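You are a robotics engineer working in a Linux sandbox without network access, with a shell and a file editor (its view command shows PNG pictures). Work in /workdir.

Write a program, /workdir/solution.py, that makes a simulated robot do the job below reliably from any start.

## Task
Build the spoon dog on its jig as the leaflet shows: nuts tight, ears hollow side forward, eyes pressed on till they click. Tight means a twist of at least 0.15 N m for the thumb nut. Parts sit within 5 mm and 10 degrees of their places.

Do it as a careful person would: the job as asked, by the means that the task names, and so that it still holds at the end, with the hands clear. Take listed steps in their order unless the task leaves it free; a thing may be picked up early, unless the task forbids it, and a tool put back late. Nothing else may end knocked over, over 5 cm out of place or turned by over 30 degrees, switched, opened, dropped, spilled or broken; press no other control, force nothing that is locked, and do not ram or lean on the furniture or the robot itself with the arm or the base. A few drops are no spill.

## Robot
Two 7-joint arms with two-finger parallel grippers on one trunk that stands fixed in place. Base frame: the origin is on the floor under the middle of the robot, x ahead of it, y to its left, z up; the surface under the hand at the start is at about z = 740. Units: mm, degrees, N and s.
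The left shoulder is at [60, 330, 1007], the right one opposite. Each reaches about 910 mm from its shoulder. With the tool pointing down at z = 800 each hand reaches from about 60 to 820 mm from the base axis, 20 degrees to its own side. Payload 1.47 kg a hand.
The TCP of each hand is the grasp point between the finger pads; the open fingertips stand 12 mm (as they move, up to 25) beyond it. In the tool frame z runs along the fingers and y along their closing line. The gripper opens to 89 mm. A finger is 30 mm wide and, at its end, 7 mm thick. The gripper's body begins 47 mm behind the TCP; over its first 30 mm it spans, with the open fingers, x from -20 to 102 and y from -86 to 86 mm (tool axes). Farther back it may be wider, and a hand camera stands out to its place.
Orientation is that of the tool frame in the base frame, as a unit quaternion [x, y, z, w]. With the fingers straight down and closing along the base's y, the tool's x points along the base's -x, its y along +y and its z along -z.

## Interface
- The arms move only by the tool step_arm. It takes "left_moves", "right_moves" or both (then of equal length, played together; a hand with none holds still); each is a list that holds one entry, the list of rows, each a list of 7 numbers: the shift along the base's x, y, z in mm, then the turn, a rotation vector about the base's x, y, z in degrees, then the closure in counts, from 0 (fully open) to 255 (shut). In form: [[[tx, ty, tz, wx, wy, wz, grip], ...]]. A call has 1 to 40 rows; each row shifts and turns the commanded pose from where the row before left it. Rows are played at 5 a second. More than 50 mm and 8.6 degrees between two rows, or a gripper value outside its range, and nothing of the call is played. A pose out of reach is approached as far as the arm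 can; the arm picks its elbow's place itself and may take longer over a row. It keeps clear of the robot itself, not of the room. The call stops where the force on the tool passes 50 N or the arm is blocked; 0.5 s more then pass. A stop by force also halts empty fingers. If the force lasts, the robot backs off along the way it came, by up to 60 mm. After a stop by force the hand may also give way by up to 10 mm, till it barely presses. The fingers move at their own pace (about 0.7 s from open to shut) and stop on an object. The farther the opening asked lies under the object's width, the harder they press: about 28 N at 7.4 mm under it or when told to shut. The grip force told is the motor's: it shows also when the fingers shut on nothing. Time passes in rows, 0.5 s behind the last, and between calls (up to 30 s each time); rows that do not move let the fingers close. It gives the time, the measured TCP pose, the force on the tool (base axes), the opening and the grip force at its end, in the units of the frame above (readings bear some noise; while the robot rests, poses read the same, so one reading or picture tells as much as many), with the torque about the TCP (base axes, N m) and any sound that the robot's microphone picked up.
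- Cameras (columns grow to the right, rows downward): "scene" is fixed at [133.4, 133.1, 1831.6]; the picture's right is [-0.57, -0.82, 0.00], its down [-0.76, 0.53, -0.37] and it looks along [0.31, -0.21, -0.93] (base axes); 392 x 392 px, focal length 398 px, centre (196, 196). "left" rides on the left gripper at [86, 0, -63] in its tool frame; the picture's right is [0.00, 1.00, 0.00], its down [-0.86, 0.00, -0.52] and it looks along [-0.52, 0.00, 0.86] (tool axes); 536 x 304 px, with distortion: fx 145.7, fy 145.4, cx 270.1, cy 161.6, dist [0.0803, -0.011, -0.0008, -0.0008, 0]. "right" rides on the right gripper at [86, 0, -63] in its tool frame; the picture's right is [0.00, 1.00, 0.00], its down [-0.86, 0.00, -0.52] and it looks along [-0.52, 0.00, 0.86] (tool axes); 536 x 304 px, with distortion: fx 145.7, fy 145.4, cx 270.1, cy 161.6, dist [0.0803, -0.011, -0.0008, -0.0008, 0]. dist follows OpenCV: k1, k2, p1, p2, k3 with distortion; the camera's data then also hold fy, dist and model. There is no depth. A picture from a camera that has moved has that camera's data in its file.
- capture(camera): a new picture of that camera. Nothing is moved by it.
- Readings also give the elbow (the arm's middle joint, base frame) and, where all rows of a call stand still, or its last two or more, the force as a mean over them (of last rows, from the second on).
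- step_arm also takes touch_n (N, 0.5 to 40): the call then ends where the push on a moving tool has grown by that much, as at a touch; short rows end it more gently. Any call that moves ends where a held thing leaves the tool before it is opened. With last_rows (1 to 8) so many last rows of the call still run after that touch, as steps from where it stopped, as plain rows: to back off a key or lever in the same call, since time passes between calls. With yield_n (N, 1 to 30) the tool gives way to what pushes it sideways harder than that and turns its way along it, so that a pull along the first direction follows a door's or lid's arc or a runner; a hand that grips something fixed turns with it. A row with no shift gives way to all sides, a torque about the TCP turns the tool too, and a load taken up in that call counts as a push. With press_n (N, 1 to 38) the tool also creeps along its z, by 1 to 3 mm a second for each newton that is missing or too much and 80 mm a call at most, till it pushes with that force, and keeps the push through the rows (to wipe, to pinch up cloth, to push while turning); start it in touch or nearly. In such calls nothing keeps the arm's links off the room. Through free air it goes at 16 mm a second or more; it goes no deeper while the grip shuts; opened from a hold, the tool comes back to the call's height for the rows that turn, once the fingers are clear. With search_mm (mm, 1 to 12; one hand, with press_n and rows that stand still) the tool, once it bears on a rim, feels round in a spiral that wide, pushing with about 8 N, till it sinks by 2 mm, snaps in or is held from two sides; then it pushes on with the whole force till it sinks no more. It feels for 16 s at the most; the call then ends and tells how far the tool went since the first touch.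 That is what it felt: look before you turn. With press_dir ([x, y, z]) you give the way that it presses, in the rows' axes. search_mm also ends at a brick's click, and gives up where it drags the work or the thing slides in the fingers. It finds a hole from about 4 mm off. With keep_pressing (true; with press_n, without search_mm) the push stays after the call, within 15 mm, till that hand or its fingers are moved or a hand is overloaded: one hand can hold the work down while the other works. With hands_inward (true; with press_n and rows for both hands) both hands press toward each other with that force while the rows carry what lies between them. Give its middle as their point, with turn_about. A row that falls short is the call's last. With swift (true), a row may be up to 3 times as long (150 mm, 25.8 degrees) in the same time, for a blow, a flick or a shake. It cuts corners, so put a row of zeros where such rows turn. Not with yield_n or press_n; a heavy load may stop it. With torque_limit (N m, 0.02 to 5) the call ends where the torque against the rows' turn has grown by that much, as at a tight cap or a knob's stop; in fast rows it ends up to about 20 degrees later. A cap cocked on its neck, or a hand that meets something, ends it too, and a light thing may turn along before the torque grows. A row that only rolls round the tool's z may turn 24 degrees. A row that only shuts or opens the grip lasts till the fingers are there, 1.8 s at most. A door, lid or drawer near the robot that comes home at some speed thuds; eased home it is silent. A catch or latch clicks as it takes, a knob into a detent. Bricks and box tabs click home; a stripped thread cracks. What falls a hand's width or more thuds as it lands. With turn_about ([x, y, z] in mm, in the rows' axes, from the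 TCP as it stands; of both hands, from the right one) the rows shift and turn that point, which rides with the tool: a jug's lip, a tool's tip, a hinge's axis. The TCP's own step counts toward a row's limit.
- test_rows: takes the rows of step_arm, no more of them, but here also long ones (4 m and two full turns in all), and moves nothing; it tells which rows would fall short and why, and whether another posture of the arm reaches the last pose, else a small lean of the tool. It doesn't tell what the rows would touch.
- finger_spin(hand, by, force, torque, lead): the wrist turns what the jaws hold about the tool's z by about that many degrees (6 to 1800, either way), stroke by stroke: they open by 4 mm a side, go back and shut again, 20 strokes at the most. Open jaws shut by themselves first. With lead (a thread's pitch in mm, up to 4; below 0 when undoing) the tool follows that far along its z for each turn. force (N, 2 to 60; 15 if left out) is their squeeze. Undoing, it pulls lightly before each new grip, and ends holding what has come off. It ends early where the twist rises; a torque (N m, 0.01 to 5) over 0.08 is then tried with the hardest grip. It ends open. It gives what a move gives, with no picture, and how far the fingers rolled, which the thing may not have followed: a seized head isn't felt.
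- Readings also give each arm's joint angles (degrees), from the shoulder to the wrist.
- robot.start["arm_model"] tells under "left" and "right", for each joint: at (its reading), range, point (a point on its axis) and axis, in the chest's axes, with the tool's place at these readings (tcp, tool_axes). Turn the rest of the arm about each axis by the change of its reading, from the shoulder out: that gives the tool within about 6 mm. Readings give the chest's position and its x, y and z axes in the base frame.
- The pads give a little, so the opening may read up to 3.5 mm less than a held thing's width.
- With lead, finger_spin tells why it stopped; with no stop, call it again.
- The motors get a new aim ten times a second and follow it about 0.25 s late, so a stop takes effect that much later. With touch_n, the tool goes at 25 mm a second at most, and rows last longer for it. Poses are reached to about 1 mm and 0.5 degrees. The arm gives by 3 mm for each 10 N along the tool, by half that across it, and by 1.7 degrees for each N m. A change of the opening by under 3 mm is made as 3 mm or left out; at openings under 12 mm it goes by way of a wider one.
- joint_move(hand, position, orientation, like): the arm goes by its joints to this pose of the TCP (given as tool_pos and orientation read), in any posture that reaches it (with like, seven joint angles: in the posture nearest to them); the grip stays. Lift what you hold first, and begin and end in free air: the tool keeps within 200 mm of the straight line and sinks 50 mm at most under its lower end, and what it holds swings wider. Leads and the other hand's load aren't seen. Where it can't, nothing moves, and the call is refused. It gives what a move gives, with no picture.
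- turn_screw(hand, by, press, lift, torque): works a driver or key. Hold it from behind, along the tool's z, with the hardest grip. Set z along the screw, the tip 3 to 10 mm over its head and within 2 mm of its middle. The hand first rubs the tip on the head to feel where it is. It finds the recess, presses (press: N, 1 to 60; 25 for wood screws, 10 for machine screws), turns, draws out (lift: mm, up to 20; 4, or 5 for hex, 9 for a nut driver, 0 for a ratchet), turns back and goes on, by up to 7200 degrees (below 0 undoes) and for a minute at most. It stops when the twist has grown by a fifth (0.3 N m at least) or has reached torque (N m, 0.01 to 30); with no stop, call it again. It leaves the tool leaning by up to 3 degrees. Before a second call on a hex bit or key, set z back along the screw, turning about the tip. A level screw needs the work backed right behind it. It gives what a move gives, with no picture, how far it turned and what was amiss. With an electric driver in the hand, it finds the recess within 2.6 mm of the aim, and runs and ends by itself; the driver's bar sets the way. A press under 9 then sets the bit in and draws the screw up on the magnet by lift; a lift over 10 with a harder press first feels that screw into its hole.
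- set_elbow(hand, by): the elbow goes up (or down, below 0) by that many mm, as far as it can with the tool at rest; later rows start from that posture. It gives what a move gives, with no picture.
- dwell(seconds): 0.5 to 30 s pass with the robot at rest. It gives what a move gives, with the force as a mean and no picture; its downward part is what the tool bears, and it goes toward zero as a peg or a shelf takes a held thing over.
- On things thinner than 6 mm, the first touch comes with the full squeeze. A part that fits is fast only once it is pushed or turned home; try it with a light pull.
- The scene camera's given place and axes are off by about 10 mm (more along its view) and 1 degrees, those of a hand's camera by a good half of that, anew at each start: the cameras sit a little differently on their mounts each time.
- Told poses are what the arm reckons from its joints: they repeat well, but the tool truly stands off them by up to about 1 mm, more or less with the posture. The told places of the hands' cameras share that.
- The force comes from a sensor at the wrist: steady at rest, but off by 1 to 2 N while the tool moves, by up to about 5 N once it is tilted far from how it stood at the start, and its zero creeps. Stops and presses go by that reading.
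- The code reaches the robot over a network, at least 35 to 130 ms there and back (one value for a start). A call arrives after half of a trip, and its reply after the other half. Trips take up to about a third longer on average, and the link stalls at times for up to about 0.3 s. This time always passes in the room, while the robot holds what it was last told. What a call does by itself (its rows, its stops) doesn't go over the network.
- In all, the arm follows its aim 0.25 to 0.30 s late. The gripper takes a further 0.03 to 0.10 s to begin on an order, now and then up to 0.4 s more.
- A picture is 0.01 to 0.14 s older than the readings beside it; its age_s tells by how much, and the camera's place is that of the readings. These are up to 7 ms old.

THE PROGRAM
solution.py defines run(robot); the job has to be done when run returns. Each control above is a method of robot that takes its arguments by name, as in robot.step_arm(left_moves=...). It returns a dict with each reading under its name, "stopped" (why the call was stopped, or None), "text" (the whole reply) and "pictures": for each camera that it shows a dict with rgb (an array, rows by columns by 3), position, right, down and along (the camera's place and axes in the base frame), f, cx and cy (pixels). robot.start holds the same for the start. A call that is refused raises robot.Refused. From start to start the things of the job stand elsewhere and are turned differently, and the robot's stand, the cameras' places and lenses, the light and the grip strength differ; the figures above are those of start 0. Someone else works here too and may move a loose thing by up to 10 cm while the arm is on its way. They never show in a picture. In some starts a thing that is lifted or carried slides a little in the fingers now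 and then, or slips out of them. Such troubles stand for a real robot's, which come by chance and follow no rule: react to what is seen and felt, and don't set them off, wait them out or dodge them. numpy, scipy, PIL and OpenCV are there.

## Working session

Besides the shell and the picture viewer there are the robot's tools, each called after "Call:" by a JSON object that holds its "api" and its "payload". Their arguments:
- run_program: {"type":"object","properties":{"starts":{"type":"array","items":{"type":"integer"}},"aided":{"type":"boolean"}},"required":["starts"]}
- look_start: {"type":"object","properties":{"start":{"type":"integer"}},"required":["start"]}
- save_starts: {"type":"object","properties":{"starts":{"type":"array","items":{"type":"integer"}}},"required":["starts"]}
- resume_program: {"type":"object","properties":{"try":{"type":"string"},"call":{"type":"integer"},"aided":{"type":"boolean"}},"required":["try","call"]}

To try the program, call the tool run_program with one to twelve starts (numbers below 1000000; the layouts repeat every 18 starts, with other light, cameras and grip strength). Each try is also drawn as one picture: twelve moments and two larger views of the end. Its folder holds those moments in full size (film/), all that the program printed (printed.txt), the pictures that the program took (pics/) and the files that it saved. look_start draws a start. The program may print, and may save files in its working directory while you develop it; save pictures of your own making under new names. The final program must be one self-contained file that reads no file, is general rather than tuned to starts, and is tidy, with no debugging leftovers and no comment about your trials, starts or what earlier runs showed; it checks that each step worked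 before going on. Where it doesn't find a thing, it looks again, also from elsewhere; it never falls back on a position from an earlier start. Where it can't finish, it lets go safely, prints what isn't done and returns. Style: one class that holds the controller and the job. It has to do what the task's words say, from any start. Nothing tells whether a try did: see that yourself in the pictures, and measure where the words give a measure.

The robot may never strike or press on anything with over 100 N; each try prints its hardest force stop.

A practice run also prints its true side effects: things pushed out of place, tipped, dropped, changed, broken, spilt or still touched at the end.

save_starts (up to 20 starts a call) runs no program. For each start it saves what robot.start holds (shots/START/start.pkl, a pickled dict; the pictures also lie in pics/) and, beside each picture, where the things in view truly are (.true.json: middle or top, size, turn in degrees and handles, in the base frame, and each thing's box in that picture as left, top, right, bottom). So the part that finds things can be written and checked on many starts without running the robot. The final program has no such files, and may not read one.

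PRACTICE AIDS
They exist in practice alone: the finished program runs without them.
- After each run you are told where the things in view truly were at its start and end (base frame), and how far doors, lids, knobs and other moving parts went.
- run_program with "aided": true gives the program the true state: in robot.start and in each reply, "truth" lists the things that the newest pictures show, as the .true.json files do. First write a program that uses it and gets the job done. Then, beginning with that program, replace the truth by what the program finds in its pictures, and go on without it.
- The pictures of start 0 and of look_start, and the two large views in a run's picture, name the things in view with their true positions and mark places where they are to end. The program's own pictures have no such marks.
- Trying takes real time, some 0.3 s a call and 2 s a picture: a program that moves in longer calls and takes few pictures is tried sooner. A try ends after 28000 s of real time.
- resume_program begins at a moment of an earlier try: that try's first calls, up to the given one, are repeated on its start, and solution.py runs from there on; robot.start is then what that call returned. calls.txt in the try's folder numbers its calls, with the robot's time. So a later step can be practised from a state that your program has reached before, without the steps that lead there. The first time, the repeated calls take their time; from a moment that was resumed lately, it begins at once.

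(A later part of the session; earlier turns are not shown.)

```bash
cd /workdir; cat src/i_plan.py src/j_job.py
```

```text
    # ------------------------------------------------------------ choosing grasps

    def holder(self, thing):
        return next((hand for hand in HANDS if self.held[hand] is thing), None)

    def strain(self, hand, tools):
        """A quick guess at how ill each tool pose suits a hand."""
        way, place = tools[..., :3, 2], tools[..., :3, 3]
        stretch, lean = norm(place - 270 * way - self.arms[hand].point[1]), angle(way, -Z)
        tips = place[..., 2] + 23 * way[..., 2] - 15 * np.abs(tools[..., 2, 0])
        body = place[..., 2] - 70 * way[..., 2] - 45 * np.sqrt(1.001 - way[..., 2] ** 2)
        fine = (stretch < 745) & (lean < 125) & (np.minimum(tips, body) > TABLE)
        return np.where(fine, (lean / 40) ** 2 + (np.maximum(0, stretch - 660) / 50) ** 2, np.inf)

    def grasp_cost(self, hand, tools, grasps, points, margin, spins):
        """How tight and awkward it is to come and go with the tool at each pose; infinite if it can't be done."""
        clear = np.full(len(tools), np.inf)
        sites = np.unique(np.column_stack([grasps.width, grasps.centre]), axis=0, return_inverse=True)[1].ravel()
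        for site in range(sites.max() + 1):
            free = np.flatnonzero(sites == site)
            width, near = grasps.width[free[0]], around(points, apply(tools[free], 20 * Z[None]).mean((0, 1)))
            moves = [(opening(width), np.eye(4)), (width, np.eye(4)), (opening(width), shift(0, 0, -25))]
            for gap, move in moves + [(width + 9, turn(Z, degrees)) for degrees in range(30, 180, 30) if spins]:
                clear[free] = np.minimum(clear[free], self.room(tools[free] @ move, gap, near))
                free = free[clear[free] >= margin]
        cost = np.where(clear >= margin, (np.maximum(0, 5 - clear) / 2.5) ** 2, np.inf)
        cost[clear >= margin] += self.posture_cost(hand, tools[clear >= margin], thinned(points, 12.0))[0]
        return cost

    def cheapest(self, hand, thing, start=True, goals=None, screwed=False, count=1, limit=30.0):
        """The cheapest grasps with which a hand can take a thing where it is, let go of it at one of the goals,
        or both."""
        held = self.held[hand] is thing
        grasps = grasps_of(thing.kind)
        if held:
            grasps = Record(tool=inv(thing.in_hand)[None], cost=np.zeros(1), width=np.array([thing.width]),
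                            centre=thing.centre[None])
        if screwed:
            grasps = some(grasps, along_axis(grasps))
        stations = [thing.pose @ thing.likes] * (start and not held) + [goals] * (goals is not None)
        points = self.obstacles(hand, thing, with_other=False)
        tools = [poses @ grasps.tool[:, None] for poses in stations]
        costs = [self.strain(hand, each) for each in tools]
        sure = [np.full(each.shape, np.inf) for each in costs]
        for side in list(range(len(stations)))[::-1] * (12 if len(grasps.cost) else 0):
            total = np.sort(grasps.cost + sum(each.min(1) for each in sure))
            bound = min(limit, total[min(count, len(total)) - 1] - 0.7)
            hope = costs[side] + (grasps.cost + sum(each.min(1) for each in costs if each is not costs[side]))[:, None]
            open_ = np.flatnonzero((hope < bound) & np.isinf(sure[side]) & (costs[side] < sure[side].min(1)[:, None]))
            if len(open_):
                at = np.unravel_index(open_[np.argsort(hope.ravel()[open_])[:300]], hope.shape)
                costs[side][at] += self.grasp_cost(hand, tools[side][at], some(grasps, at[0]), points,
                                                   0.3 if held else 1.3, screwed and stations[side] is goals)
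                sure[side][at] = costs[side][at]
        total = grasps.cost + sum(each.min(1) for each in sure)
        return [Record(hand=hand, cost=total[at], **{key: getattr(grasps, key)[at] for key in ("tool", "width", "centre")},
                       poses=[poses[each[at].argmin()] for poses, each in zip(stations, sure)], then="mount")
                for at in np.argsort(total)[:count] if total[at] < limit]

    def free_spots(self, thing):
        """Places on the bare table with room for a thing and in reach of both hands, the best first."""
        spots = ground_at(TABLE)[::6, ::6].reshape(-1, 3)
        size = norm(thing.points[:, :2] - thing.middle[:2]).max()
        points = [apply(each.pose, each.kind.mesh.faces.reshape(-1, 3) if each.kind is LEAFLET else each.points)
                  for each in self.things if each is not thing]
        free = cKDTree(np.concatenate(points + [self.obstacles(HANDS[0], thing, False)])[:, :2]).query(spots[:, :2])[0] - size
        fine = on_table(spots, self.jig, size + 35) & ~on_slab(spots, self.jig, -size - 50) & (free > 18)
        fine &= np.all([~on_slab(spots, each, -size - 15) for each in self.things if each.slab], 0)
        fine &= spots[:, 0] < self.jig.pose[0, 3] + 60
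        stretch = np.max([norm((spots - arm.point[0])[:, :2]) for arm in self.arms.values()], 0)
        worth = free.clip(0, 65) - 0.3 * np.maximum(stretch - 580, 0) - 0.3 * np.maximum(330 - spots[:, 0], 0)
        chosen = []
        for spot in spots[fine][np.argsort(-worth[fine])]:
            if len(chosen) < 3 and all(norm(spot - earlier) > 60 for earlier in chosen):
                chosen.append(spot)
        return chosen

    def ways_aside(self, thing, hands):
        """Ways to set a thing down on the table."""
        rests = thing.rests[:1] if thing.kind in STEADY else thing.rests[1:3]
        for spot in self.free_spots(thing):
            goals = np.array([shift(spot) @ spin @ shift(-apply(rest, thing.middle) * [1, 1, 0]) @ rest
                              for rest in rests for spin in SPINS[::2]])
            for hand in hands:
                for way in self.cheapest(hand, thing, goals=goals):
                    way.then = "set down"
                    yield way

    def ways_by_table(self, thing, hands, goals, screwed):
        """Ways to a goal that set the thing down and take it anew."""
        for way in self.ways_aside(thing, hands):
            lying = make_thing(thing.kind, way.poses[-1])
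            self.things[self.things.index(thing)] = lying
            onward = [each.cost for hand in HANDS for each in self.cheapest(hand, lying, True, goals, screwed)]
            self.things[self.things.index(lying)] = thing
            way.cost += min(onward, default=np.inf) + 3
            yield way

    def meeting(self, giver, gives, takes, middle):
        """The cost and pose of the best place in the air for a thing on which both hands have these grasps."""
        grasps = {giver: gives, other(giver): takes}
        base = pose(Rotation.align_vectors(-Y, grasps["left"][:3, 2] - grasps["right"][:3, 2])[0].as_matrix())
        x, y = self.jig.pose[:2, 3]
        poses = np.array([shift(x - 110, y / 3, z) @ turn(Z, yaw) @ turn(X, roll) @ turn(Y, pitch) @ base @ shift(-middle)
                          for z in (900, 970) for yaw in (-25, 0, 25) for roll in (-25, 0, 25) for pitch in range(0, 360, 30)])
        cost = sum(0.2 * self.strain(hand, poses @ grasp) for hand, grasp in grasps.items()) + (poses[:, 2, 3] - 900) / 150
        poses, cost, joints = poses[np.argsort(cost)[:70]], np.sort(cost)[:70], {}
        points = thinned(np.concatenate([apply(each.pose, each.points) for each in self.things
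                                         if each not in self.held.values()] + [TRUNK]), 10.0)
        for hand, grasp in grasps.items():
            awkward, joints[hand] = self.posture_cost(hand, poses @ grasp, points)
            cost += awkward + self.posture_cost(hand, poses @ grasp @ shift(0, 0, -70), points)[0] / 2
            cost[self.room(poses @ grasp, 30, points) < 24] = np.inf
        cost[self.between_arms(giver, joints[giver], joints[other(giver)]) < 10] = np.inf
        return cost.min(), poses[cost.argmin()]

    def ways_by_air(self, thing, giver, goals, screwed):
        """Ways to a goal that pass the thing from one hand to the other."""
        taking = self.cheapest(other(giver), thing, False, goals, screwed, 150, 9.0)
        giving = self.cheapest(giver, thing, count=300, limit=9.0) if taking else []
        if not giving:
            return
        likes = thing.likes[::3]
        gives, takes = np.array([way.tool for way in giving]), np.array([like @ way.tool for way in taking for like in likes])
        cost = np.add.outer([way.cost for way in giving], np.repeat([way.cost for way in taking], len(likes)))
        cost += (np.maximum(0, 95 - angle(gives[:, None, :3, 2], takes[:, :3, 2])) / 18) ** 2
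        order, count = np.argsort(cost, axis=None)[:16000], 0
        for first, second in (np.unravel_index(order[at:at + 800], cost.shape) for at in range(0, len(order), 800)):
            widths = np.array([(giving[a].width, taking[b // len(likes)].width) for a, b in zip(first, second)])
            between, clear = inv(gives[first]) @ takes[second], np.zeros(len(first))
            for mine, theirs in np.unique(widths, axis=0):
                free = np.flatnonzero((widths == (mine, theirs)).all(1))
                clear[free] = 6.0
                for poses, gap, their_gap in ((between, opening(theirs), mine), (inv(between), opening(mine), theirs),
                                              (between, theirs, mine), (between @ shift(0, 0, -20), opening(theirs), mine)):
                    clear[free] = np.minimum(clear[free], hand_clearance(poses[free], gap, hand_points(round(their_gap)), 6.0))
                    free = free[clear[free] > 1.8]
            total = np.where(clear > 1.8, cost[first, second] + (6 - clear) ** 2 / 6, np.inf)
            for at in np.argsort(total)[:min(3, np.isfinite(total).sum())]:
                way, onward = Record(**vars(giving[first[at]])), taking[second[at] // len(likes)]
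                awkward, way.meeting = self.meeting(giver, way.tool, takes[second[at]], thing.middle)
                way.taker = Record(hand=other(giver), tool=takes[second[at]], width=onward.width,
                                   centre=apply(likes[second[at] % len(likes)], onward.centre))
                way.cost, way.then = total[at] + awkward + 3, "pass"
                count += np.isfinite(awkward)
                yield way
            if count >= 4:
                return

    def plan(self, things, step):
        """The cheapest way to bring one of the things to a step's seat."""
        goals = self.find(step.support).pose @ step.seat @ step.kind.likes
        screwed, ways = step.finish == "screw", []
        for detour in (False, True):
            for thing in things:
                hands = [self.holder(thing)] if self.holder(thing) else HANDS
                if detour:
                    new = [way for hand in hands for way in self.ways_by_air(thing, hand, goals, screwed)]
                    new += itertools.islice(self.ways_by_table(thing, hands, goals, screwed), 4 * (thing.kind in STEADY or not new))
                else:
                    new = [way for hand in hands for way in self.cheapest(hand, thing, True, goals, screwed)]
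                for way in new:
                    way.thing = thing
                ways += new
                if min((way.cost for way in ways), default=np.inf) < (14 if detour else 3):
                    break
            best = min(ways, key=lambda way: way.cost, default=None)
            if best and best.cost < (np.inf if detour else 16 if self.holder(things[0]) else 9):
                return best
        raise Trouble(f"no way to bring the {step.name} to its place")

    # ------------------------------------------------------------ taking and leaving things

    def come_up_to(self, hand, target, away, short):
        """Brings the tool to that many mm short of a pose, by way of places that show it from different sides.
        Returns the pictures from these places."""
        near, base = shift(away * short) @ target, shift(away * (short + 25)) @ target
        offsets = np.array(list(itertools.product((-50, -25, 0), (-45, -25, 0, 25, 45), (0, 25, 55))), float)
        moves = offsets @ np.array([target[:3, 0], target[:3, 1], away])
        tools = np.array([shift(move * share) @ base for move in moves for share in (0.25, 0.5, 0.75, 1)])
        clear = self.tool_room(hand, np.concatenate([tools, [base]]))
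        joints, awkward = inverse(self.arms[hand], np.concatenate([tools[3::4], [near]]))
        fine = (clear[:-1].reshape(-1, 4).min(1) > min(12, clear[-1] - 2)) & np.isfinite(awkward[:-1])
        fine &= np.abs(joints[:-1] - joints[-1]).max(1) < 60
        if not fine.any():
            raise Trouble(f"the {hand} hand has no room to come up")
        first, second = (tools[3::4][np.where(fine, offsets @ [-0.6, side, -0.4], -np.inf).argmax()] for side in (1, -1))
        self.travel(hand, first, 2)
        pictures = [self.picture(hand)]
        for way in ((base, second), (base, near)):
            self.line(hand, *way, stride=20.0, rest=2)
            pictures.append(self.picture(hand))
        return pictures

    def locate(self, pictures, thing, T):
        """The pose, near the given one, that a loose or held thing has in close pictures."""
        seen = make_thing(thing.kind, T)
        level = stands(seen) and not self.holder(thing)
        doubt = np.array([2.5, 2.5, 1.5, *((0.4, 0.4, 2.5) if level else (3, 3, 4))])
        if len(thing.likes) > 1 and not level:
            doubt[3:] = 8
        others = [each for each in self.things if each is not thing]
        if self.holder(thing):
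            fingers = make_kind("fingers", finger_mesh(self.gap(self.holder(thing))), 9.0)
            others.append(make_thing(fingers, self.tool(self.holder(thing))))
        score = fit(pictures, seen, doubt, others, rounds=4)
        self.note("locate", thing.name, score, "was", thing.score, untwist(inv(T) @ seen.pose) * [1, 1, 1, 57.3, 57.3, 57.3])
        if score < min(0.33, 0.6 * thing.score):
            raise Lost(thing, f"the {thing.name} isn't where it was")
        if len(thing.likes) > 1:
            return shift(middle_of(seen)) @ pose(Rotation.align_vectors(seen.pose[:3, 2], T[:3, 2])[0].as_matrix() @ T[:3, :3]) @ shift(-thing.middle)
        return seen.pose

    def take(self, thing, way, T):
        """Closes a hand on a thing that has about that pose."""
        hand, giver, tip = way.hand, self.holder(thing), finger_tip(way.width)
        self.set_gap(hand, opening(way.width))
        points = apply(inv(way.tool), thing.points)
        depth = tip - points[(np.abs(points[:, 0]) < 20) & (np.abs(points[:, 1]) < way.width / 2 + 12), 2].min()
        short = min(depth, 40) + 10
        T = self.locate(self.come_up_to(hand, T @ way.tool, -(T @ way.tool)[:3, 2], short), thing, T)
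        target = T @ way.tool
        if not giver:
            thing.pose = T
            if self.room(target[None], opening(way.width), around(self.obstacles(hand, thing), target[:3, 3]))[0] < -0.7:
                raise Trouble(f"no room for the fingers at the {thing.name}")
        self.line(hand, target @ shift(0, 0, 5 - short), stride=5.0)
        met = self.feel(hand, target, 5.0, 4.0)
        off = (inv(target) @ self.tool(hand))[:3, 3]
        self.note("at grasp", thing.name, off, met)
        if off[2] < -2.5:
            self.line(hand, self.tool(hand) @ shift(0, 0, -short))
            raise Lost(thing, f"the fingers met something at the {thing.name}")
        self.set_gap(hand, 0.0)
        self.note("closed", self.gap(hand), "for", way.width, self.readings[hand + "_ft_force"])
        if not way.width - 4.5 < self.gap(hand) < way.width + 2.5:
            self.let_go(hand, short, way.width)
            raise Lost(thing, f"the fingers didn't close on the {thing.name}")
        in_hand = inv(self.tool(hand)) @ T
        thing.in_hand = shift(0, -apply(in_hand, way.centre)[1], 0) @ in_hand
        if giver:
            self.let_go(giver, 50, thing.width)
        thing.width, thing.centre, thing.gap = way.width, way.centre, self.gap(hand)
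        self.held[hand], thing.pose = thing, self.tool(hand) @ thing.in_hand

    def let_go(self, hand, distance, width):
        """Opens the fingers and draws them back."""
        self.held[hand] = None
        self.set_gap(hand, opening(width))
        backs = [self.tool(hand) @ shift(0, 0, -length) for length in (distance, distance / 2, 12)]
        reached = np.isfinite(inverse(self.arms[hand], np.array(backs), self.joints(hand))[1])
        self.line(hand, backs[reached.argmax() if reached.any() else -1], stride=8.0)

    def lift(self, hand):
        """Raises what a hand has just taken, slantwise if something is over it."""
        ways = [Z] + [unit(turn(Z, yaw)[:3, 0] + rise * Z) for rise in (1.2, 0.4) for yaw in range(0, 360, 45)]
        lengths = np.array([13, 18, 24, 30, 37, 45])
        tools = np.array([shift(way * length) @ self.tool(hand) for way in ways for length in lengths])
        clear = self.tool_room(hand, tools).reshape(len(ways), -1)
        best = 0 if clear[0].min() > 2 else clear.clip(None, 8).min(1).argmax()
        self.line(hand, shift(ways[best] * 45) @ self.tool(hand), stride=6.0)
        self.check_hold(hand)

    def check_hold(self, hand):
        thing = self.held[hand]
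        if self.gap(hand) < thing.gap - max(0.8, 0.3 * thing.gap):
            self.held[hand] = None
            raise Lost(thing, f"the {thing.name} slipped out of the fingers")

    def measure_hold(self, hand, pictures):
        """Fits the pose that a thing has in the hand to that hand's pictures; returns how far it was off."""
        self.check_hold(hand)
        thing = self.held[hand]
        own = [Record(**{**vars(picture), "told": np.eye(4), "load": picture.load[:0]}) for picture in pictures]
        fits = []
        for doubt in ([0.6, 0.4, 0.6, 1.2, 1.5, 1.2], [3, 0.6, 3, 2.5, 7, 4]):
            seen = make_thing(thing.kind, thing.in_hand)
            seen.score = fit(own, seen, np.array(doubt), axes=shift(apply(thing.in_hand, thing.centre)), rounds=4)
            fits.append(seen)
        seen = fits[int(fits[1].score > 1.15 * fits[0].score + 0.02)]
        self.note("in hand", thing.name, [round(each.score, 2) for each in fits], seen.marks,
                  apply(seen.pose, thing.centre) - apply(thing.in_hand, thing.centre), untwist(seen.pose @ inv(thing.in_hand))[3:] * 57.3)
        change = apart(thing.kind, seen.pose, thing.in_hand)
        thing.in_hand = seen.pose
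        thing.pose = self.tool(hand) @ thing.in_hand
        return change

    def set_aside(self, hand, goal):
        """Sets what a hand holds down on the table."""
        thing = self.held[hand]
        self.travel(hand, shift(0, 0, 25) @ goal @ inv(thing.in_hand), 2)
        self.measure_hold(hand, [self.picture(hand)])
        target = goal @ inv(thing.in_hand)
        self.line(hand, shift(0, 0, 6) @ target, stride=6.0)
        self.feel(hand, shift(0, 0, -4) @ target, 3.0, 1.5)
        self.note("set down", thing.name, (inv(goal) @ thing.pose)[:3, 3])
        self.let_go(hand, 40, thing.width)

    def carry_out(self, way):
        """Does the next move of a plan: takes its thing, sets it down or passes it on."""
        hand, thing = way.hand, way.thing
        self.note("way", thing.name, hand, way.then, way.cost, "width", way.width, "tip", apply(way.tool, finger_tip(way.width) * Z),
                  "z", way.tool[:3, 2], "leans", [round(angle((T @ way.tool)[:3, 2], -Z)) for T in way.poses])
        self.park(other(hand))
        if not self.held[hand]:
            self.take(thing, way, way.poses[0])
            self.lift(hand)
        elif way.then == "set down":
            self.set_aside(hand, way.poses[-1])
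        else:
            self.travel(hand, way.meeting @ inv(thing.in_hand), 2)
            self.measure_hold(hand, [self.picture(hand)])
            self.take(thing, way.taker, thing.pose)

    # ------------------------------------------------------------ mounting

    def align(self, pictures, support):
        """Fits the pose that a support has for the hand that took the pictures, and carries the dog along."""
        before = support.pose
        score = fit(pictures, support, np.array([1.5, 1.5, 1.0, 0.6, 0.6, 3.0 if support.kind is SKULL else 0.6]),
                    [each for each in self.things if each not in self.held.values()], rounds=4)
        change = support.pose @ inv(before)
        self.note("align", support.name, score, support.marks, untwist(inv(before) @ support.pose) * [1, 1, 1, 57.3, 57.3, 57.3])
        if score < 0.22:
            support.pose = before
            raise Trouble(f"the {support.name} isn't as it should be")
        for thing in self.things:
            if thing is not support and support.kind is not SKULL and (thing.placed or thing is self.jig):
                thing.pose = change @ thing.pose

    def insert(self, hand, step, like):
        """Lowers the held part onto its seat from just over it; tells how far short of the seat it stays."""
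        thing, goal = self.held[hand], self.find(step.support).pose @ step.seat @ like
        if len(thing.likes) > 1:
            goal = goal @ turn(Z, heading(inv(goal) @ thing.pose) * goal[2, 2])
        target = goal @ inv(thing.in_hand)

        def left():
            return thing.pose[:3, 3] - goal[:3, 3]

        for height in (5, 2.5):
            self.line(hand, shift(0, 0, step.entry + height) @ target, stride=2.0)
            self.note("  over", left(), self.readings[hand + "_ft_force"])
        met = self.feel(hand, shift(0, 0, -2) @ target, 4.0)
        self.note("  down", left(), met, self.readings[hand + "_ft_force"])
        return left()[2]

    def mount(self, step, way):
        """Puts the part that a hand holds in its place, lets go and checks the result."""
        hand, thing, support = way.hand, way.thing, self.find(step.support)
        self.park(other(hand))
        like = inv(support.pose @ step.seat) @ way.poses[-1]
        pictures = self.come_up_to(hand, way.poses[-1] @ inv(thing.in_hand), Z, step.entry + 9)
        self.measure_hold(hand, pictures)
        self.align(pictures, support)
        short = self.insert(hand, step, like)
        self.finish(hand, step, short)
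        self.let_go(hand, 35, thing.width)
        self.inspect(hand, step, thing)

    def finish(self, hand, step, short):
        thing = self.held[hand]
        if step.finish == "screw":
            self.held[hand] = None
            for _ in range(3):
                reply = self.call("finger_spin", hand=hand, by=1800, force=20, torque=0.3, lead=1.0)
                self.note("spin", reply["text"][:600])
                self.note("  at", (self.tool(hand) @ thing.in_hand)[:3, 3] - (self.find(SPINE).pose @ step.seat)[:3, 3])
                if reply["stopped"]:
                    break
            self.grip[hand] = counts(self.gap(hand))
        elif step.finish == "click":
            for force in (10, 25):
                reply = self.call("step_arm", **{hand + "_moves": [self.still(hand, 10)]}, press_n=force)
                self.note("press", reply["text"][:600])
                self.note("  at", thing.pose[:3, 3] - (self.find(SKULL).pose @ step.seat)[:3, 3])
        elif short > 2:
            self.line(hand, shift(0, 0, step.entry + 10 - short) @ self.tool(hand), stride=5.0)
            raise Trouble(f"the {step.name} stays {short:.1f} mm short of its seat")

    def inspect(self, hand, step, thing):
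        """Checks in new pictures that a part sits in its place."""
        support = self.find(step.support)
        pictures = [self.picture(hand)]
        self.line(hand, self.tool(hand) @ shift(-35, 0, -20), rest=2)
        pictures.append(self.picture(hand))
        goal = support.pose @ step.seat
        thing.pose = goal
        score = fit(pictures, thing, np.array([0.8, 0.8, 2.0, 2.5, 2.5, 2.5]), self.things, axes=pose(place=goal[:3, 3] + Z * (POST_TOP + 10) * (step.seat[2, 3] < 0)), rounds=4)
        self.note("inspect", step.name, score, middle_of(thing) - apply(goal, thing.middle), untwist(inv(goal) @ thing.pose)[3:] * 57.3)
        if score < 0.2:
            raise Lost(thing, f"the {step.name} isn't in its place")
        thing.placed, step.thing = True, thing

    # ------------------------------------------------------------ the job

    def clear_the_jig(self):
        """Sets aside the small parts that lie where the dog is to stand, as far as they can be reached."""
        for thing in self.things:
            if thing.kind in (NUT, EYE) and not thing.placed and on_slab(middle_of(thing), self.jig, -4):
                for _ in range(2):
                    hands = [self.holder(thing)] if self.holder(thing) else HANDS
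                    way = min(itertools.islice(self.ways_aside(thing, hands), 3), key=lambda way: way.cost, default=None)
                    if way:
                        way.thing = thing
                        self.carry_out(way)

    def do(self, step):
        """Does one step of the leaflet, with new tries after mishaps."""
        for _ in range(7):
            try:
                if not any(self.held.values()):
                    self.clear_the_jig()
                for _ in range(8):
                    things = [thing for thing in self.things if thing.kind is step.kind and not thing.placed]
                    things = [thing for thing in things if self.holder(thing)] or things
                    if not things:
                        raise Trouble(f"no {step.kind.name} is to be seen")
                    way = self.plan(sorted(things, key=lambda thing: -thing.pose[2, 2]), step)
                    if way.then == "mount" and self.holder(way.thing):
                        return self.mount(step, way)
                    self.carry_out(way)
            except Lost as lost:
                self.note("LOST", lost)
                self.things.remove(lost.thing)
                self.search(near=middle_of(lost.thing))
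            except Trouble as trouble:
                self.note("TROUBLE", trouble)
        raise Trouble(f"the {step.name} can't be mounted")

    def prepare(self):
        pictures = self.find_the_jig()
        self.calibrate_cameras(pictures)
        self.search(pictures[6:])
```

```bash
cd /workdir; cat mock.py harness.py solution.py build.py py
```

```text
"""Kinematic stand-in for the robot, to catch program errors offline."""
import sys,pickle,json
sys.path.insert(0,'/workdir')
from dog import *
import dog
def truth(s):
    things={}
    for c in ('scene','left','right'):
        for t in json.load(open(f'/workdir/shots/{s}/pics/000_{c}.true.json'))['things']: things[(t['name'],tuple(t['centre']))]=t
    return list(things.values())
class Mock:
    class Refused(Exception): pass
    def __init__(s,n,world=None):
        s.start=pickle.load(open(f'/workdir/shots/{n}/start.pkl','rb')); s.start['truth']=truth(n); s.st=dict(s.start)
        s.arm={h:make_arm(s.start['arm_model'][h],s.start['chest position']) for h in HANDS}
        s.q={h:np.array(s.start[h+'_joint angles']) for h in HANDS}; s.T={h:forward(s.arm[h],s.q[h][None])[0][0] for h in HANDS}
        s.gap={h:OPEN for h in HANDS}; s.clock=0; rng=np.random.default_rng(n)
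        s.mounts={h:MOUNT@twist(rng.normal(size=6)*[4,4,6,.008,.008,.008]) for h in HANDS}
        tg=[t for t in s.start['truth'] if t['name']=='spoon tongue'][0]['centre']
        J=shift(tg[0]+72,tg[1]-292,752)@turn(Z,-90)
        s.world=[make_thing(JIG,J),make_thing(LEAFLET,shift(J[0,3]+120,J[1,3]-13,740))]
        from harness import KINDS
        s.world=[make_thing(KINDS[k],T) for k,T in pickle.load(open(f'/workdir/tmp/w_{n}.pkl','rb'))]
        s.world[0].pose=shift(*s.world[0].pose[:2,3],752)@turn(Z,-90)
        for t in s.world:
            t.by={}
            if t.kind in (NUT,EYE,*LEGS.values()): set_down(t,s.world)
        s.steps=leaflet_steps(); s.rng=rng; s.said=set(); s.force={h:[0,0,0] for h in HANDS}
        s.cache={}; s.start.update(s.read())
    def read(s,stopped=None):
        r=dict(clock=s.clock,stopped=stopped,text='')
        for h in HANDS:
            r.update({h+'_tool_pos':s.T[h][:3,3].tolist(),h+'_orientation':Rotation.from_matrix(s.T[h][:3,:3]).as_quat().tolist(),h+'_joint angles':s.q[h].tolist(),h+'_finger_gap':s.gap[h],h+'_ft_force':[0,0,0],h+'_ft_torque':[0,0,0],h+'_gripper_force':0})
        return r
    def test_rows(s,**k): return {}
    def say(s,*w):
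        if w[:3] not in s.said: s.said.add(w[:3]); print('MOCK t%.0f'%s.clock,*w,file=open('log.txt','a') if 0 else sys.stdout)
    def seat(s,t):
        best=None
        for st in s.steps:
            sup=[x for x in s.world if x.kind is st.support][0]
            if st.kind is t.kind and (st.support is JIG or sup.placed):
                G=sup.pose@st.seat; ref=np.array([[0,0,0.],[100,0,0]]) if t.kind is SPINE else np.array([[0,0,100.]]) if 'leg' in t.name else np.zeros((1,3))
                P=min((apply(t.pose@L,ref)-apply(G,ref) for L in t.likes[::24]),key=lambda d:abs(d[0,2])); e=norm(P[:,:2]).max()
                if e<6 and P[0,2]<st.entry+1 and P[0,2]>-8: best=(st,G,e,P[0,2])
        return best
    def row(s,h,r,k):
        for t in s.world:
            if h in t.by and len(t.by)==1:
                t.pose=s.T[h]@t.by[h]; z=s.seat(t); deep=0
                if z: deep=(z[0].entry if z[2]>1.3 else z[0].entry-2 if z[0].finish!='rest' and not k.get('press_n') else 0)-z[3]
                elif 'touch_n' in k: P=apply(t.pose,t.points); deep=(floor_under(P,s.world)-P[:,2]).max()
                if deep>0:
                    s.T[h][2,3]+=deep; t.pose=s.T[h]@t.by[h]
                    if z: s.say('contact',z[0].name,round(z[2],1))
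                    if 'touch_n' in k: return 'touch'
        for t in s.world:
            if h not in t.by and norm(middle_of(t)-s.T[h][:3,3])<400:
                d=hand_clearance(s.T[h][None],s.gap[h],apply(t.pose,t.points),2.)[0]
                if d<-1.2: s.say('COLLISION',h,t.name,round(d,1))
    def fingers(s,h,gap):
        held=[t for t in s.world if h in t.by]
        if held and gap<s.gap[h]+.5: return
        if held:
            t=held[0]; del t.by[h]; z=s.seat(t)
            if not t.by:
                if z and z[3]<z[0].entry-1: t.pose=z[1].copy(); t.placed=True; s.say('placed',z[0].name)
                else: p=t.pose[2,3]; set_down(t,s.world); s.say('released',t.name,round(p-t.pose[2,3],1))
        elif gap<s.gap[h]-.5:
            tip=finger_tip(20)
            for t in s.world:
                P=apply(inv(s.T[h])@t.pose,t.points); P=P[(abs(P[:,0])<15)&(P[:,2]<tip)&(P[:,2]>tip-42)&(abs(P[:,1])<s.gap[h]/2)]
                if len(P) and np.ptp(P[:,1])>gap:
                    if not t.placed and not t.by: t.pose=s.T[h]@shift(0,-(P[:,1].max()+P[:,1].min())/2,0)@inv(s.T[h])@t.pose
                    t.by[h]=inv(s.T[h])@t.pose; s.gap[h]=max(np.ptp(P[:,1])-.5,.5); return
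        s.gap[h]=gap
    def dwell(s,seconds): s.clock+=seconds; return s.read()
    def finger_spin(s,hand,**k):
        t=[t for t in s.world if hand in t.by][0]; z=s.seat(t); s.T[hand][2,3]-=z[3]; t.pose=s.T[hand]@t.by[hand]; s.fingers(hand,s.gap[hand]+8); return s.read('twist')
    def step_arm(s,**k):
        stop=None
        for h in HANDS:
            if h+'_moves' not in k: continue
            rows=k[h+'_moves'][0]; assert 1<=len(rows)<=40; json.dumps(k)
            for r in rows:
                assert norm(r[:3])<=50 and norm(r[3:6])<=8.6 and 0<=r[6]<=255,r
            for r in rows:
                T=s.T[h].copy(); T[:3,3]+=r[:3]; T[2,3]-=bool(k.get('press_n')); T[:3,:3]=Rotation.from_rotvec(r[3:6],degrees=True).as_matrix()@T[:3,:3]
                s.clock+=.2; s.T[h]=T; s.fingers(h,OPEN*(1-r[6]/255)); stop=s.row(h,r,k)
                if stop: break
            q,c=inverse(s.arm[h],s.T[h][None]); s.q[h]=q[0]
            if norm(forward(s.arm[h],q)[0][0,:3,3]-s.T[h][:3,3])>5: print('MOCK: unreachable',h,s.T[h][:3,3])
        s.clock+=1; return s.read(stop)
    def capture(s,camera):
        h=camera; C=s.T[h]@MOUNT
        shot=dict(position=C[:3,3],right=C[:3,0],down=C[:3,1],along=C[:3,2],f=145.7,fy=145.4,cx=270.1,cy=161.6,dist=[.0803,-.011,-.0008,-.0008,0],rgb=np.zeros((304,536,3),np.uint8))
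        p=make_picture(shot,h,s.gap[h],s.mounts); C=dog.camera(p); K=2
        if 'rays' not in s.cache:
            g=np.stack(np.meshgrid(np.arange(536*K),np.arange(304*K)),-1).reshape(-1,2); s.cache['rays']=np.float32(rays(p,(g+.5)/K-.5)@C[:3,:3])
        d=s.cache['rays']@np.float32(C[:3,:3].T); o=np.float32(C[:3,3]); im=np.tile(np.uint8([120,118,112]),(len(d),1))
        def hit(z):
            t=(z-o[2])/np.minimum(d[:,2],-1e-6); return o[:2]+d[:,:2]*t[:,None]
        P=hit(740); J=s.world[0].pose[:3,3]; im[(P[:,0]>J[0]-245)&(P[:,0]<J[0]+310)&(abs(P[:,1]-J[1]+13)<462)]=(40,68,100)
        for t in s.world:
            if t.slab:
                for z,k in ((743,.6),(747,.6),(t.pose[2,3],1)):
                    L=(hit(np.float32(z))-np.float32(t.pose[:2,3]))@np.float32(t.pose[:2,:2]); (x0,x1),(y0,y1)=t.slab
                    im[(L[:,0]>x0)&(L[:,0]<x1)&(L[:,1]>y0)&(L[:,1]<y1)]=np.array((48,48,50) if t.name=='jig' else (170,130,75))*k
        im=np.ascontiguousarray(im.reshape(304*K,536*K,3)); V=inv(C); px=lambda P:np.int32(((pixels(p,P)+.5)*K-.5)*8)
        for x,y in FOOT_MARKS:
            e=px(apply(V@s.world[0].pose,circle(48)*[35,19.55,0]+[x,y,0]))
            if e.min()>-7000: cv2.polylines(im,[e],True,(170,170,160),2,cv2.LINE_8,3)
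        F=[];col=[]
        COL={'leaflet':(200,200,195),'nut':(190,150,40),'eye':(15,15,15),'tongue':(190,110,70),'jig':(90,95,105),'finger':(25,25,25),'spoon board':(170,130,75),'fittings board':(170,130,75),'spacer':(90,90,95)}
        for t in s.world+[Record(name='finger',mesh=finger_mesh(s.gap[x]),pose=s.T[x],slab=None) for x in HANDS]:
            key=(t.name,s.gap[h] if t.name=='finger' else 0)
            if key not in s.cache or t.name=='finger':
                f=t.mesh.faces
                if t.slab: f=f[f[...,2].max(1)>1]
                for _ in range(12):
                    l=norm(f-np.roll(f,-1,1)); big=l.max(1)>(40 if t.name=='leaflet' else 14)
                    if not big.any(): break
                    b=f[big]; k=l[big].argmax(1); i=np.arange(len(b)); a,bb,c=b[i,k],b[i,(k+1)%3],b[i,(k+2)%3]; m=(a+bb)/2
                    f=np.concatenate([f[~big],np.stack([a,m,c],1),np.stack([m,bb,c],1)])
                s.cache[key]=f
            f=apply(V@t.pose,s.cache[key]); n=unit(np.cross(f[:,1]-f[:,0],f[:,2]-f[:,0])); keep=(n*f[:,0]).sum(1)<0
            F.append(f[keep]); col.append(np.array(COL.get(t.name,(170,172,178)))*(.72+.28*n[keep]@(V[:3,:3]@unit([-.3,.2,1])))[:,None])
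        F=np.concatenate(F); col=np.concatenate(col); U=px(F); ok=(U>-7000).all((1,2))
        for i in np.argsort(-norm(F.mean(1))):
            if ok[i]: cv2.fillConvexPoly(im,U[i],col[i].tolist(),cv2.LINE_8,3)
        im=cv2.GaussianBlur(cv2.resize(im,(536,304),interpolation=cv2.INTER_AREA).astype(np.float32),(0,0),.6)+np.random.normal(size=(304,536,3))*1.5
        shot['rgb']=im.clip(0,255).astype(np.uint8); return dict(pictures={h:shot},stopped=None,text='')
if __name__=='__main__':
    import os,solution
    os.makedirs('/workdir/tmp/mock',exist_ok=True); os.chdir('/workdir/tmp/mock')
    for n in sys.argv[1:]:
        os.makedirs(f'/workdir/tmp/mock/{n}',exist_ok=True); os.chdir(f'/workdir/tmp/mock/{n}'); os.system('rm -rf *'); solution.run(Mock(int(n)))
import sys,pickle,time,traceback,os
sys.path.insert(0,'/workdir')
from dog import *
np.set_printoptions(precision=1,suppress=True,linewidth=200)
KINDS={k.name:k for k in (JIG,LEAFLET,SPOON_BOARD,FITTINGS_BOARD,SPINE,*LEGS.values(),NUT,EYE,SPACER,TAIL,TONGUE,SKULL,EAR)}
def fmt(x):
    if isinstance(x,(float,np.floating)): return '%.2f'%x
    if isinstance(x,np.ndarray): return '['+' '.join('%.1f'%v if abs(v)<100 else '%.0f'%v for v in x.ravel())+']'
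    if isinstance(x,(list,tuple)): return '('+' '.join(fmt(v) for v in x)+')'
    return str(x)
class Dev(SpoonDog):
    def __init__(s,robot,resume=None):
        s.log=open('log.txt','w',buffering=1); s.pics=[]; s.tag=''; s.n=0; s.np=0; s.start=robot.start
        if resume:
            c=pickle.load(open(resume,'rb')); now=dict(robot.start); robot.start={**c['start'],**now}; s.start=robot.start
        super().__init__(robot)
        if resume:
            s.n=c['n']; s.mounts.update(c['mounts']); s.grip=c['grip']; s.unexplored=0.0; s.readings={**c['readings'],**now}
            for name,extra in c['things']:
                t=make_thing(KINDS[name],np.eye(4)); vars(t).update(extra); s.things.append(t)
            s.jig=s.things[0]
            for h,i in c['held'].items(): s.held[h]=None if i is None else s.things[i]
            for st,i in zip(s.steps,c['done']): st.thing=None if i is None else s.things[i]
    def checkpoint(s):
        ix=lambda t:s.things.index(t) if t in s.things else None
        pickle.dump(dict(n=s.n,start={k:v for k,v in s.start.items() if k in('arm_model','chest position')},mounts=s.mounts,grip=s.grip,
          readings={k:v for k,v in s.readings.items() if k not in('pictures',)},
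          things=[(t.name,{k:v for k,v in vars(t).items() if k not in vars(t.kind) and k!='kind'}) for t in s.things],
          held={h:ix(t) for h,t in s.held.items()},done=[ix(st.thing) for st in s.steps]),open(f'c{s.n}.pkl','wb'))
    def note(s,*w):
        print('[%d t%.0f c%.0f p%d]'%(s.n,s.readings['clock'],time.process_time(),s.np),*[fmt(x) for x in w],file=s.log)
    def call(s,control,**a):
        s.n+=1
        r=super().call(control,**a)
        if r.get('stopped') and 'touch_n' not in a: s.note('stopped',control,r['stopped'])
        if 'left_tool_pos' in r or 'right_tool_pos' in r:
            with open('calls.log','a') as f: print(s.n,control,{k:v for k,v in a.items() if not k.endswith('_moves')},repr(r.get('text'))[:1500],file=f)
        return r
    def picture(s,hand):
        p=super().picture(hand); q=Record(**vars(p)); q.n=s.n; q.tag=s.tag; q.world=[(t.name,t.pose.copy()) for t in s.things]; q.load=q.load.astype(np.float16)
        q.held={h:(t.name,t.in_hand.copy()) for h,t in s.held.items() if t}
        os.makedirs('p',exist_ok=True); pickle.dump(q,open(f'p/{s.np}.pkl','wb')); s.np+=1; return p
    def do(s,step):
        s.checkpoint(); s.note('=====',step.name); s.tag=step.name
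        return super().do(step)
    def mount(s,step,way):
        s.checkpoint(); s.note('--- mount')
        return super().mount(step,way)
def guarded(d,f):
    try: f(d)
    except Exception: print(traceback.format_exc()[-600:]); d.note(traceback.format_exc())
    d.note('END')
import sys
sys.path.insert(0,'/workdir')
def run(robot):
    from harness import Dev,guarded
    guarded(Dev(robot),job)
def job(d):
    d.prepare()
    for step in d.steps: d.do(step)
import glob
open('/workdir/dog.py','w').write(''.join(open(f).read() for f in sorted(glob.glob('/workdir/src/*.py'))))
#!/bin/bash
cd /workdir; PYTHONPATH=$PYTHONPATH:/workdir exec python3 "$@"
```

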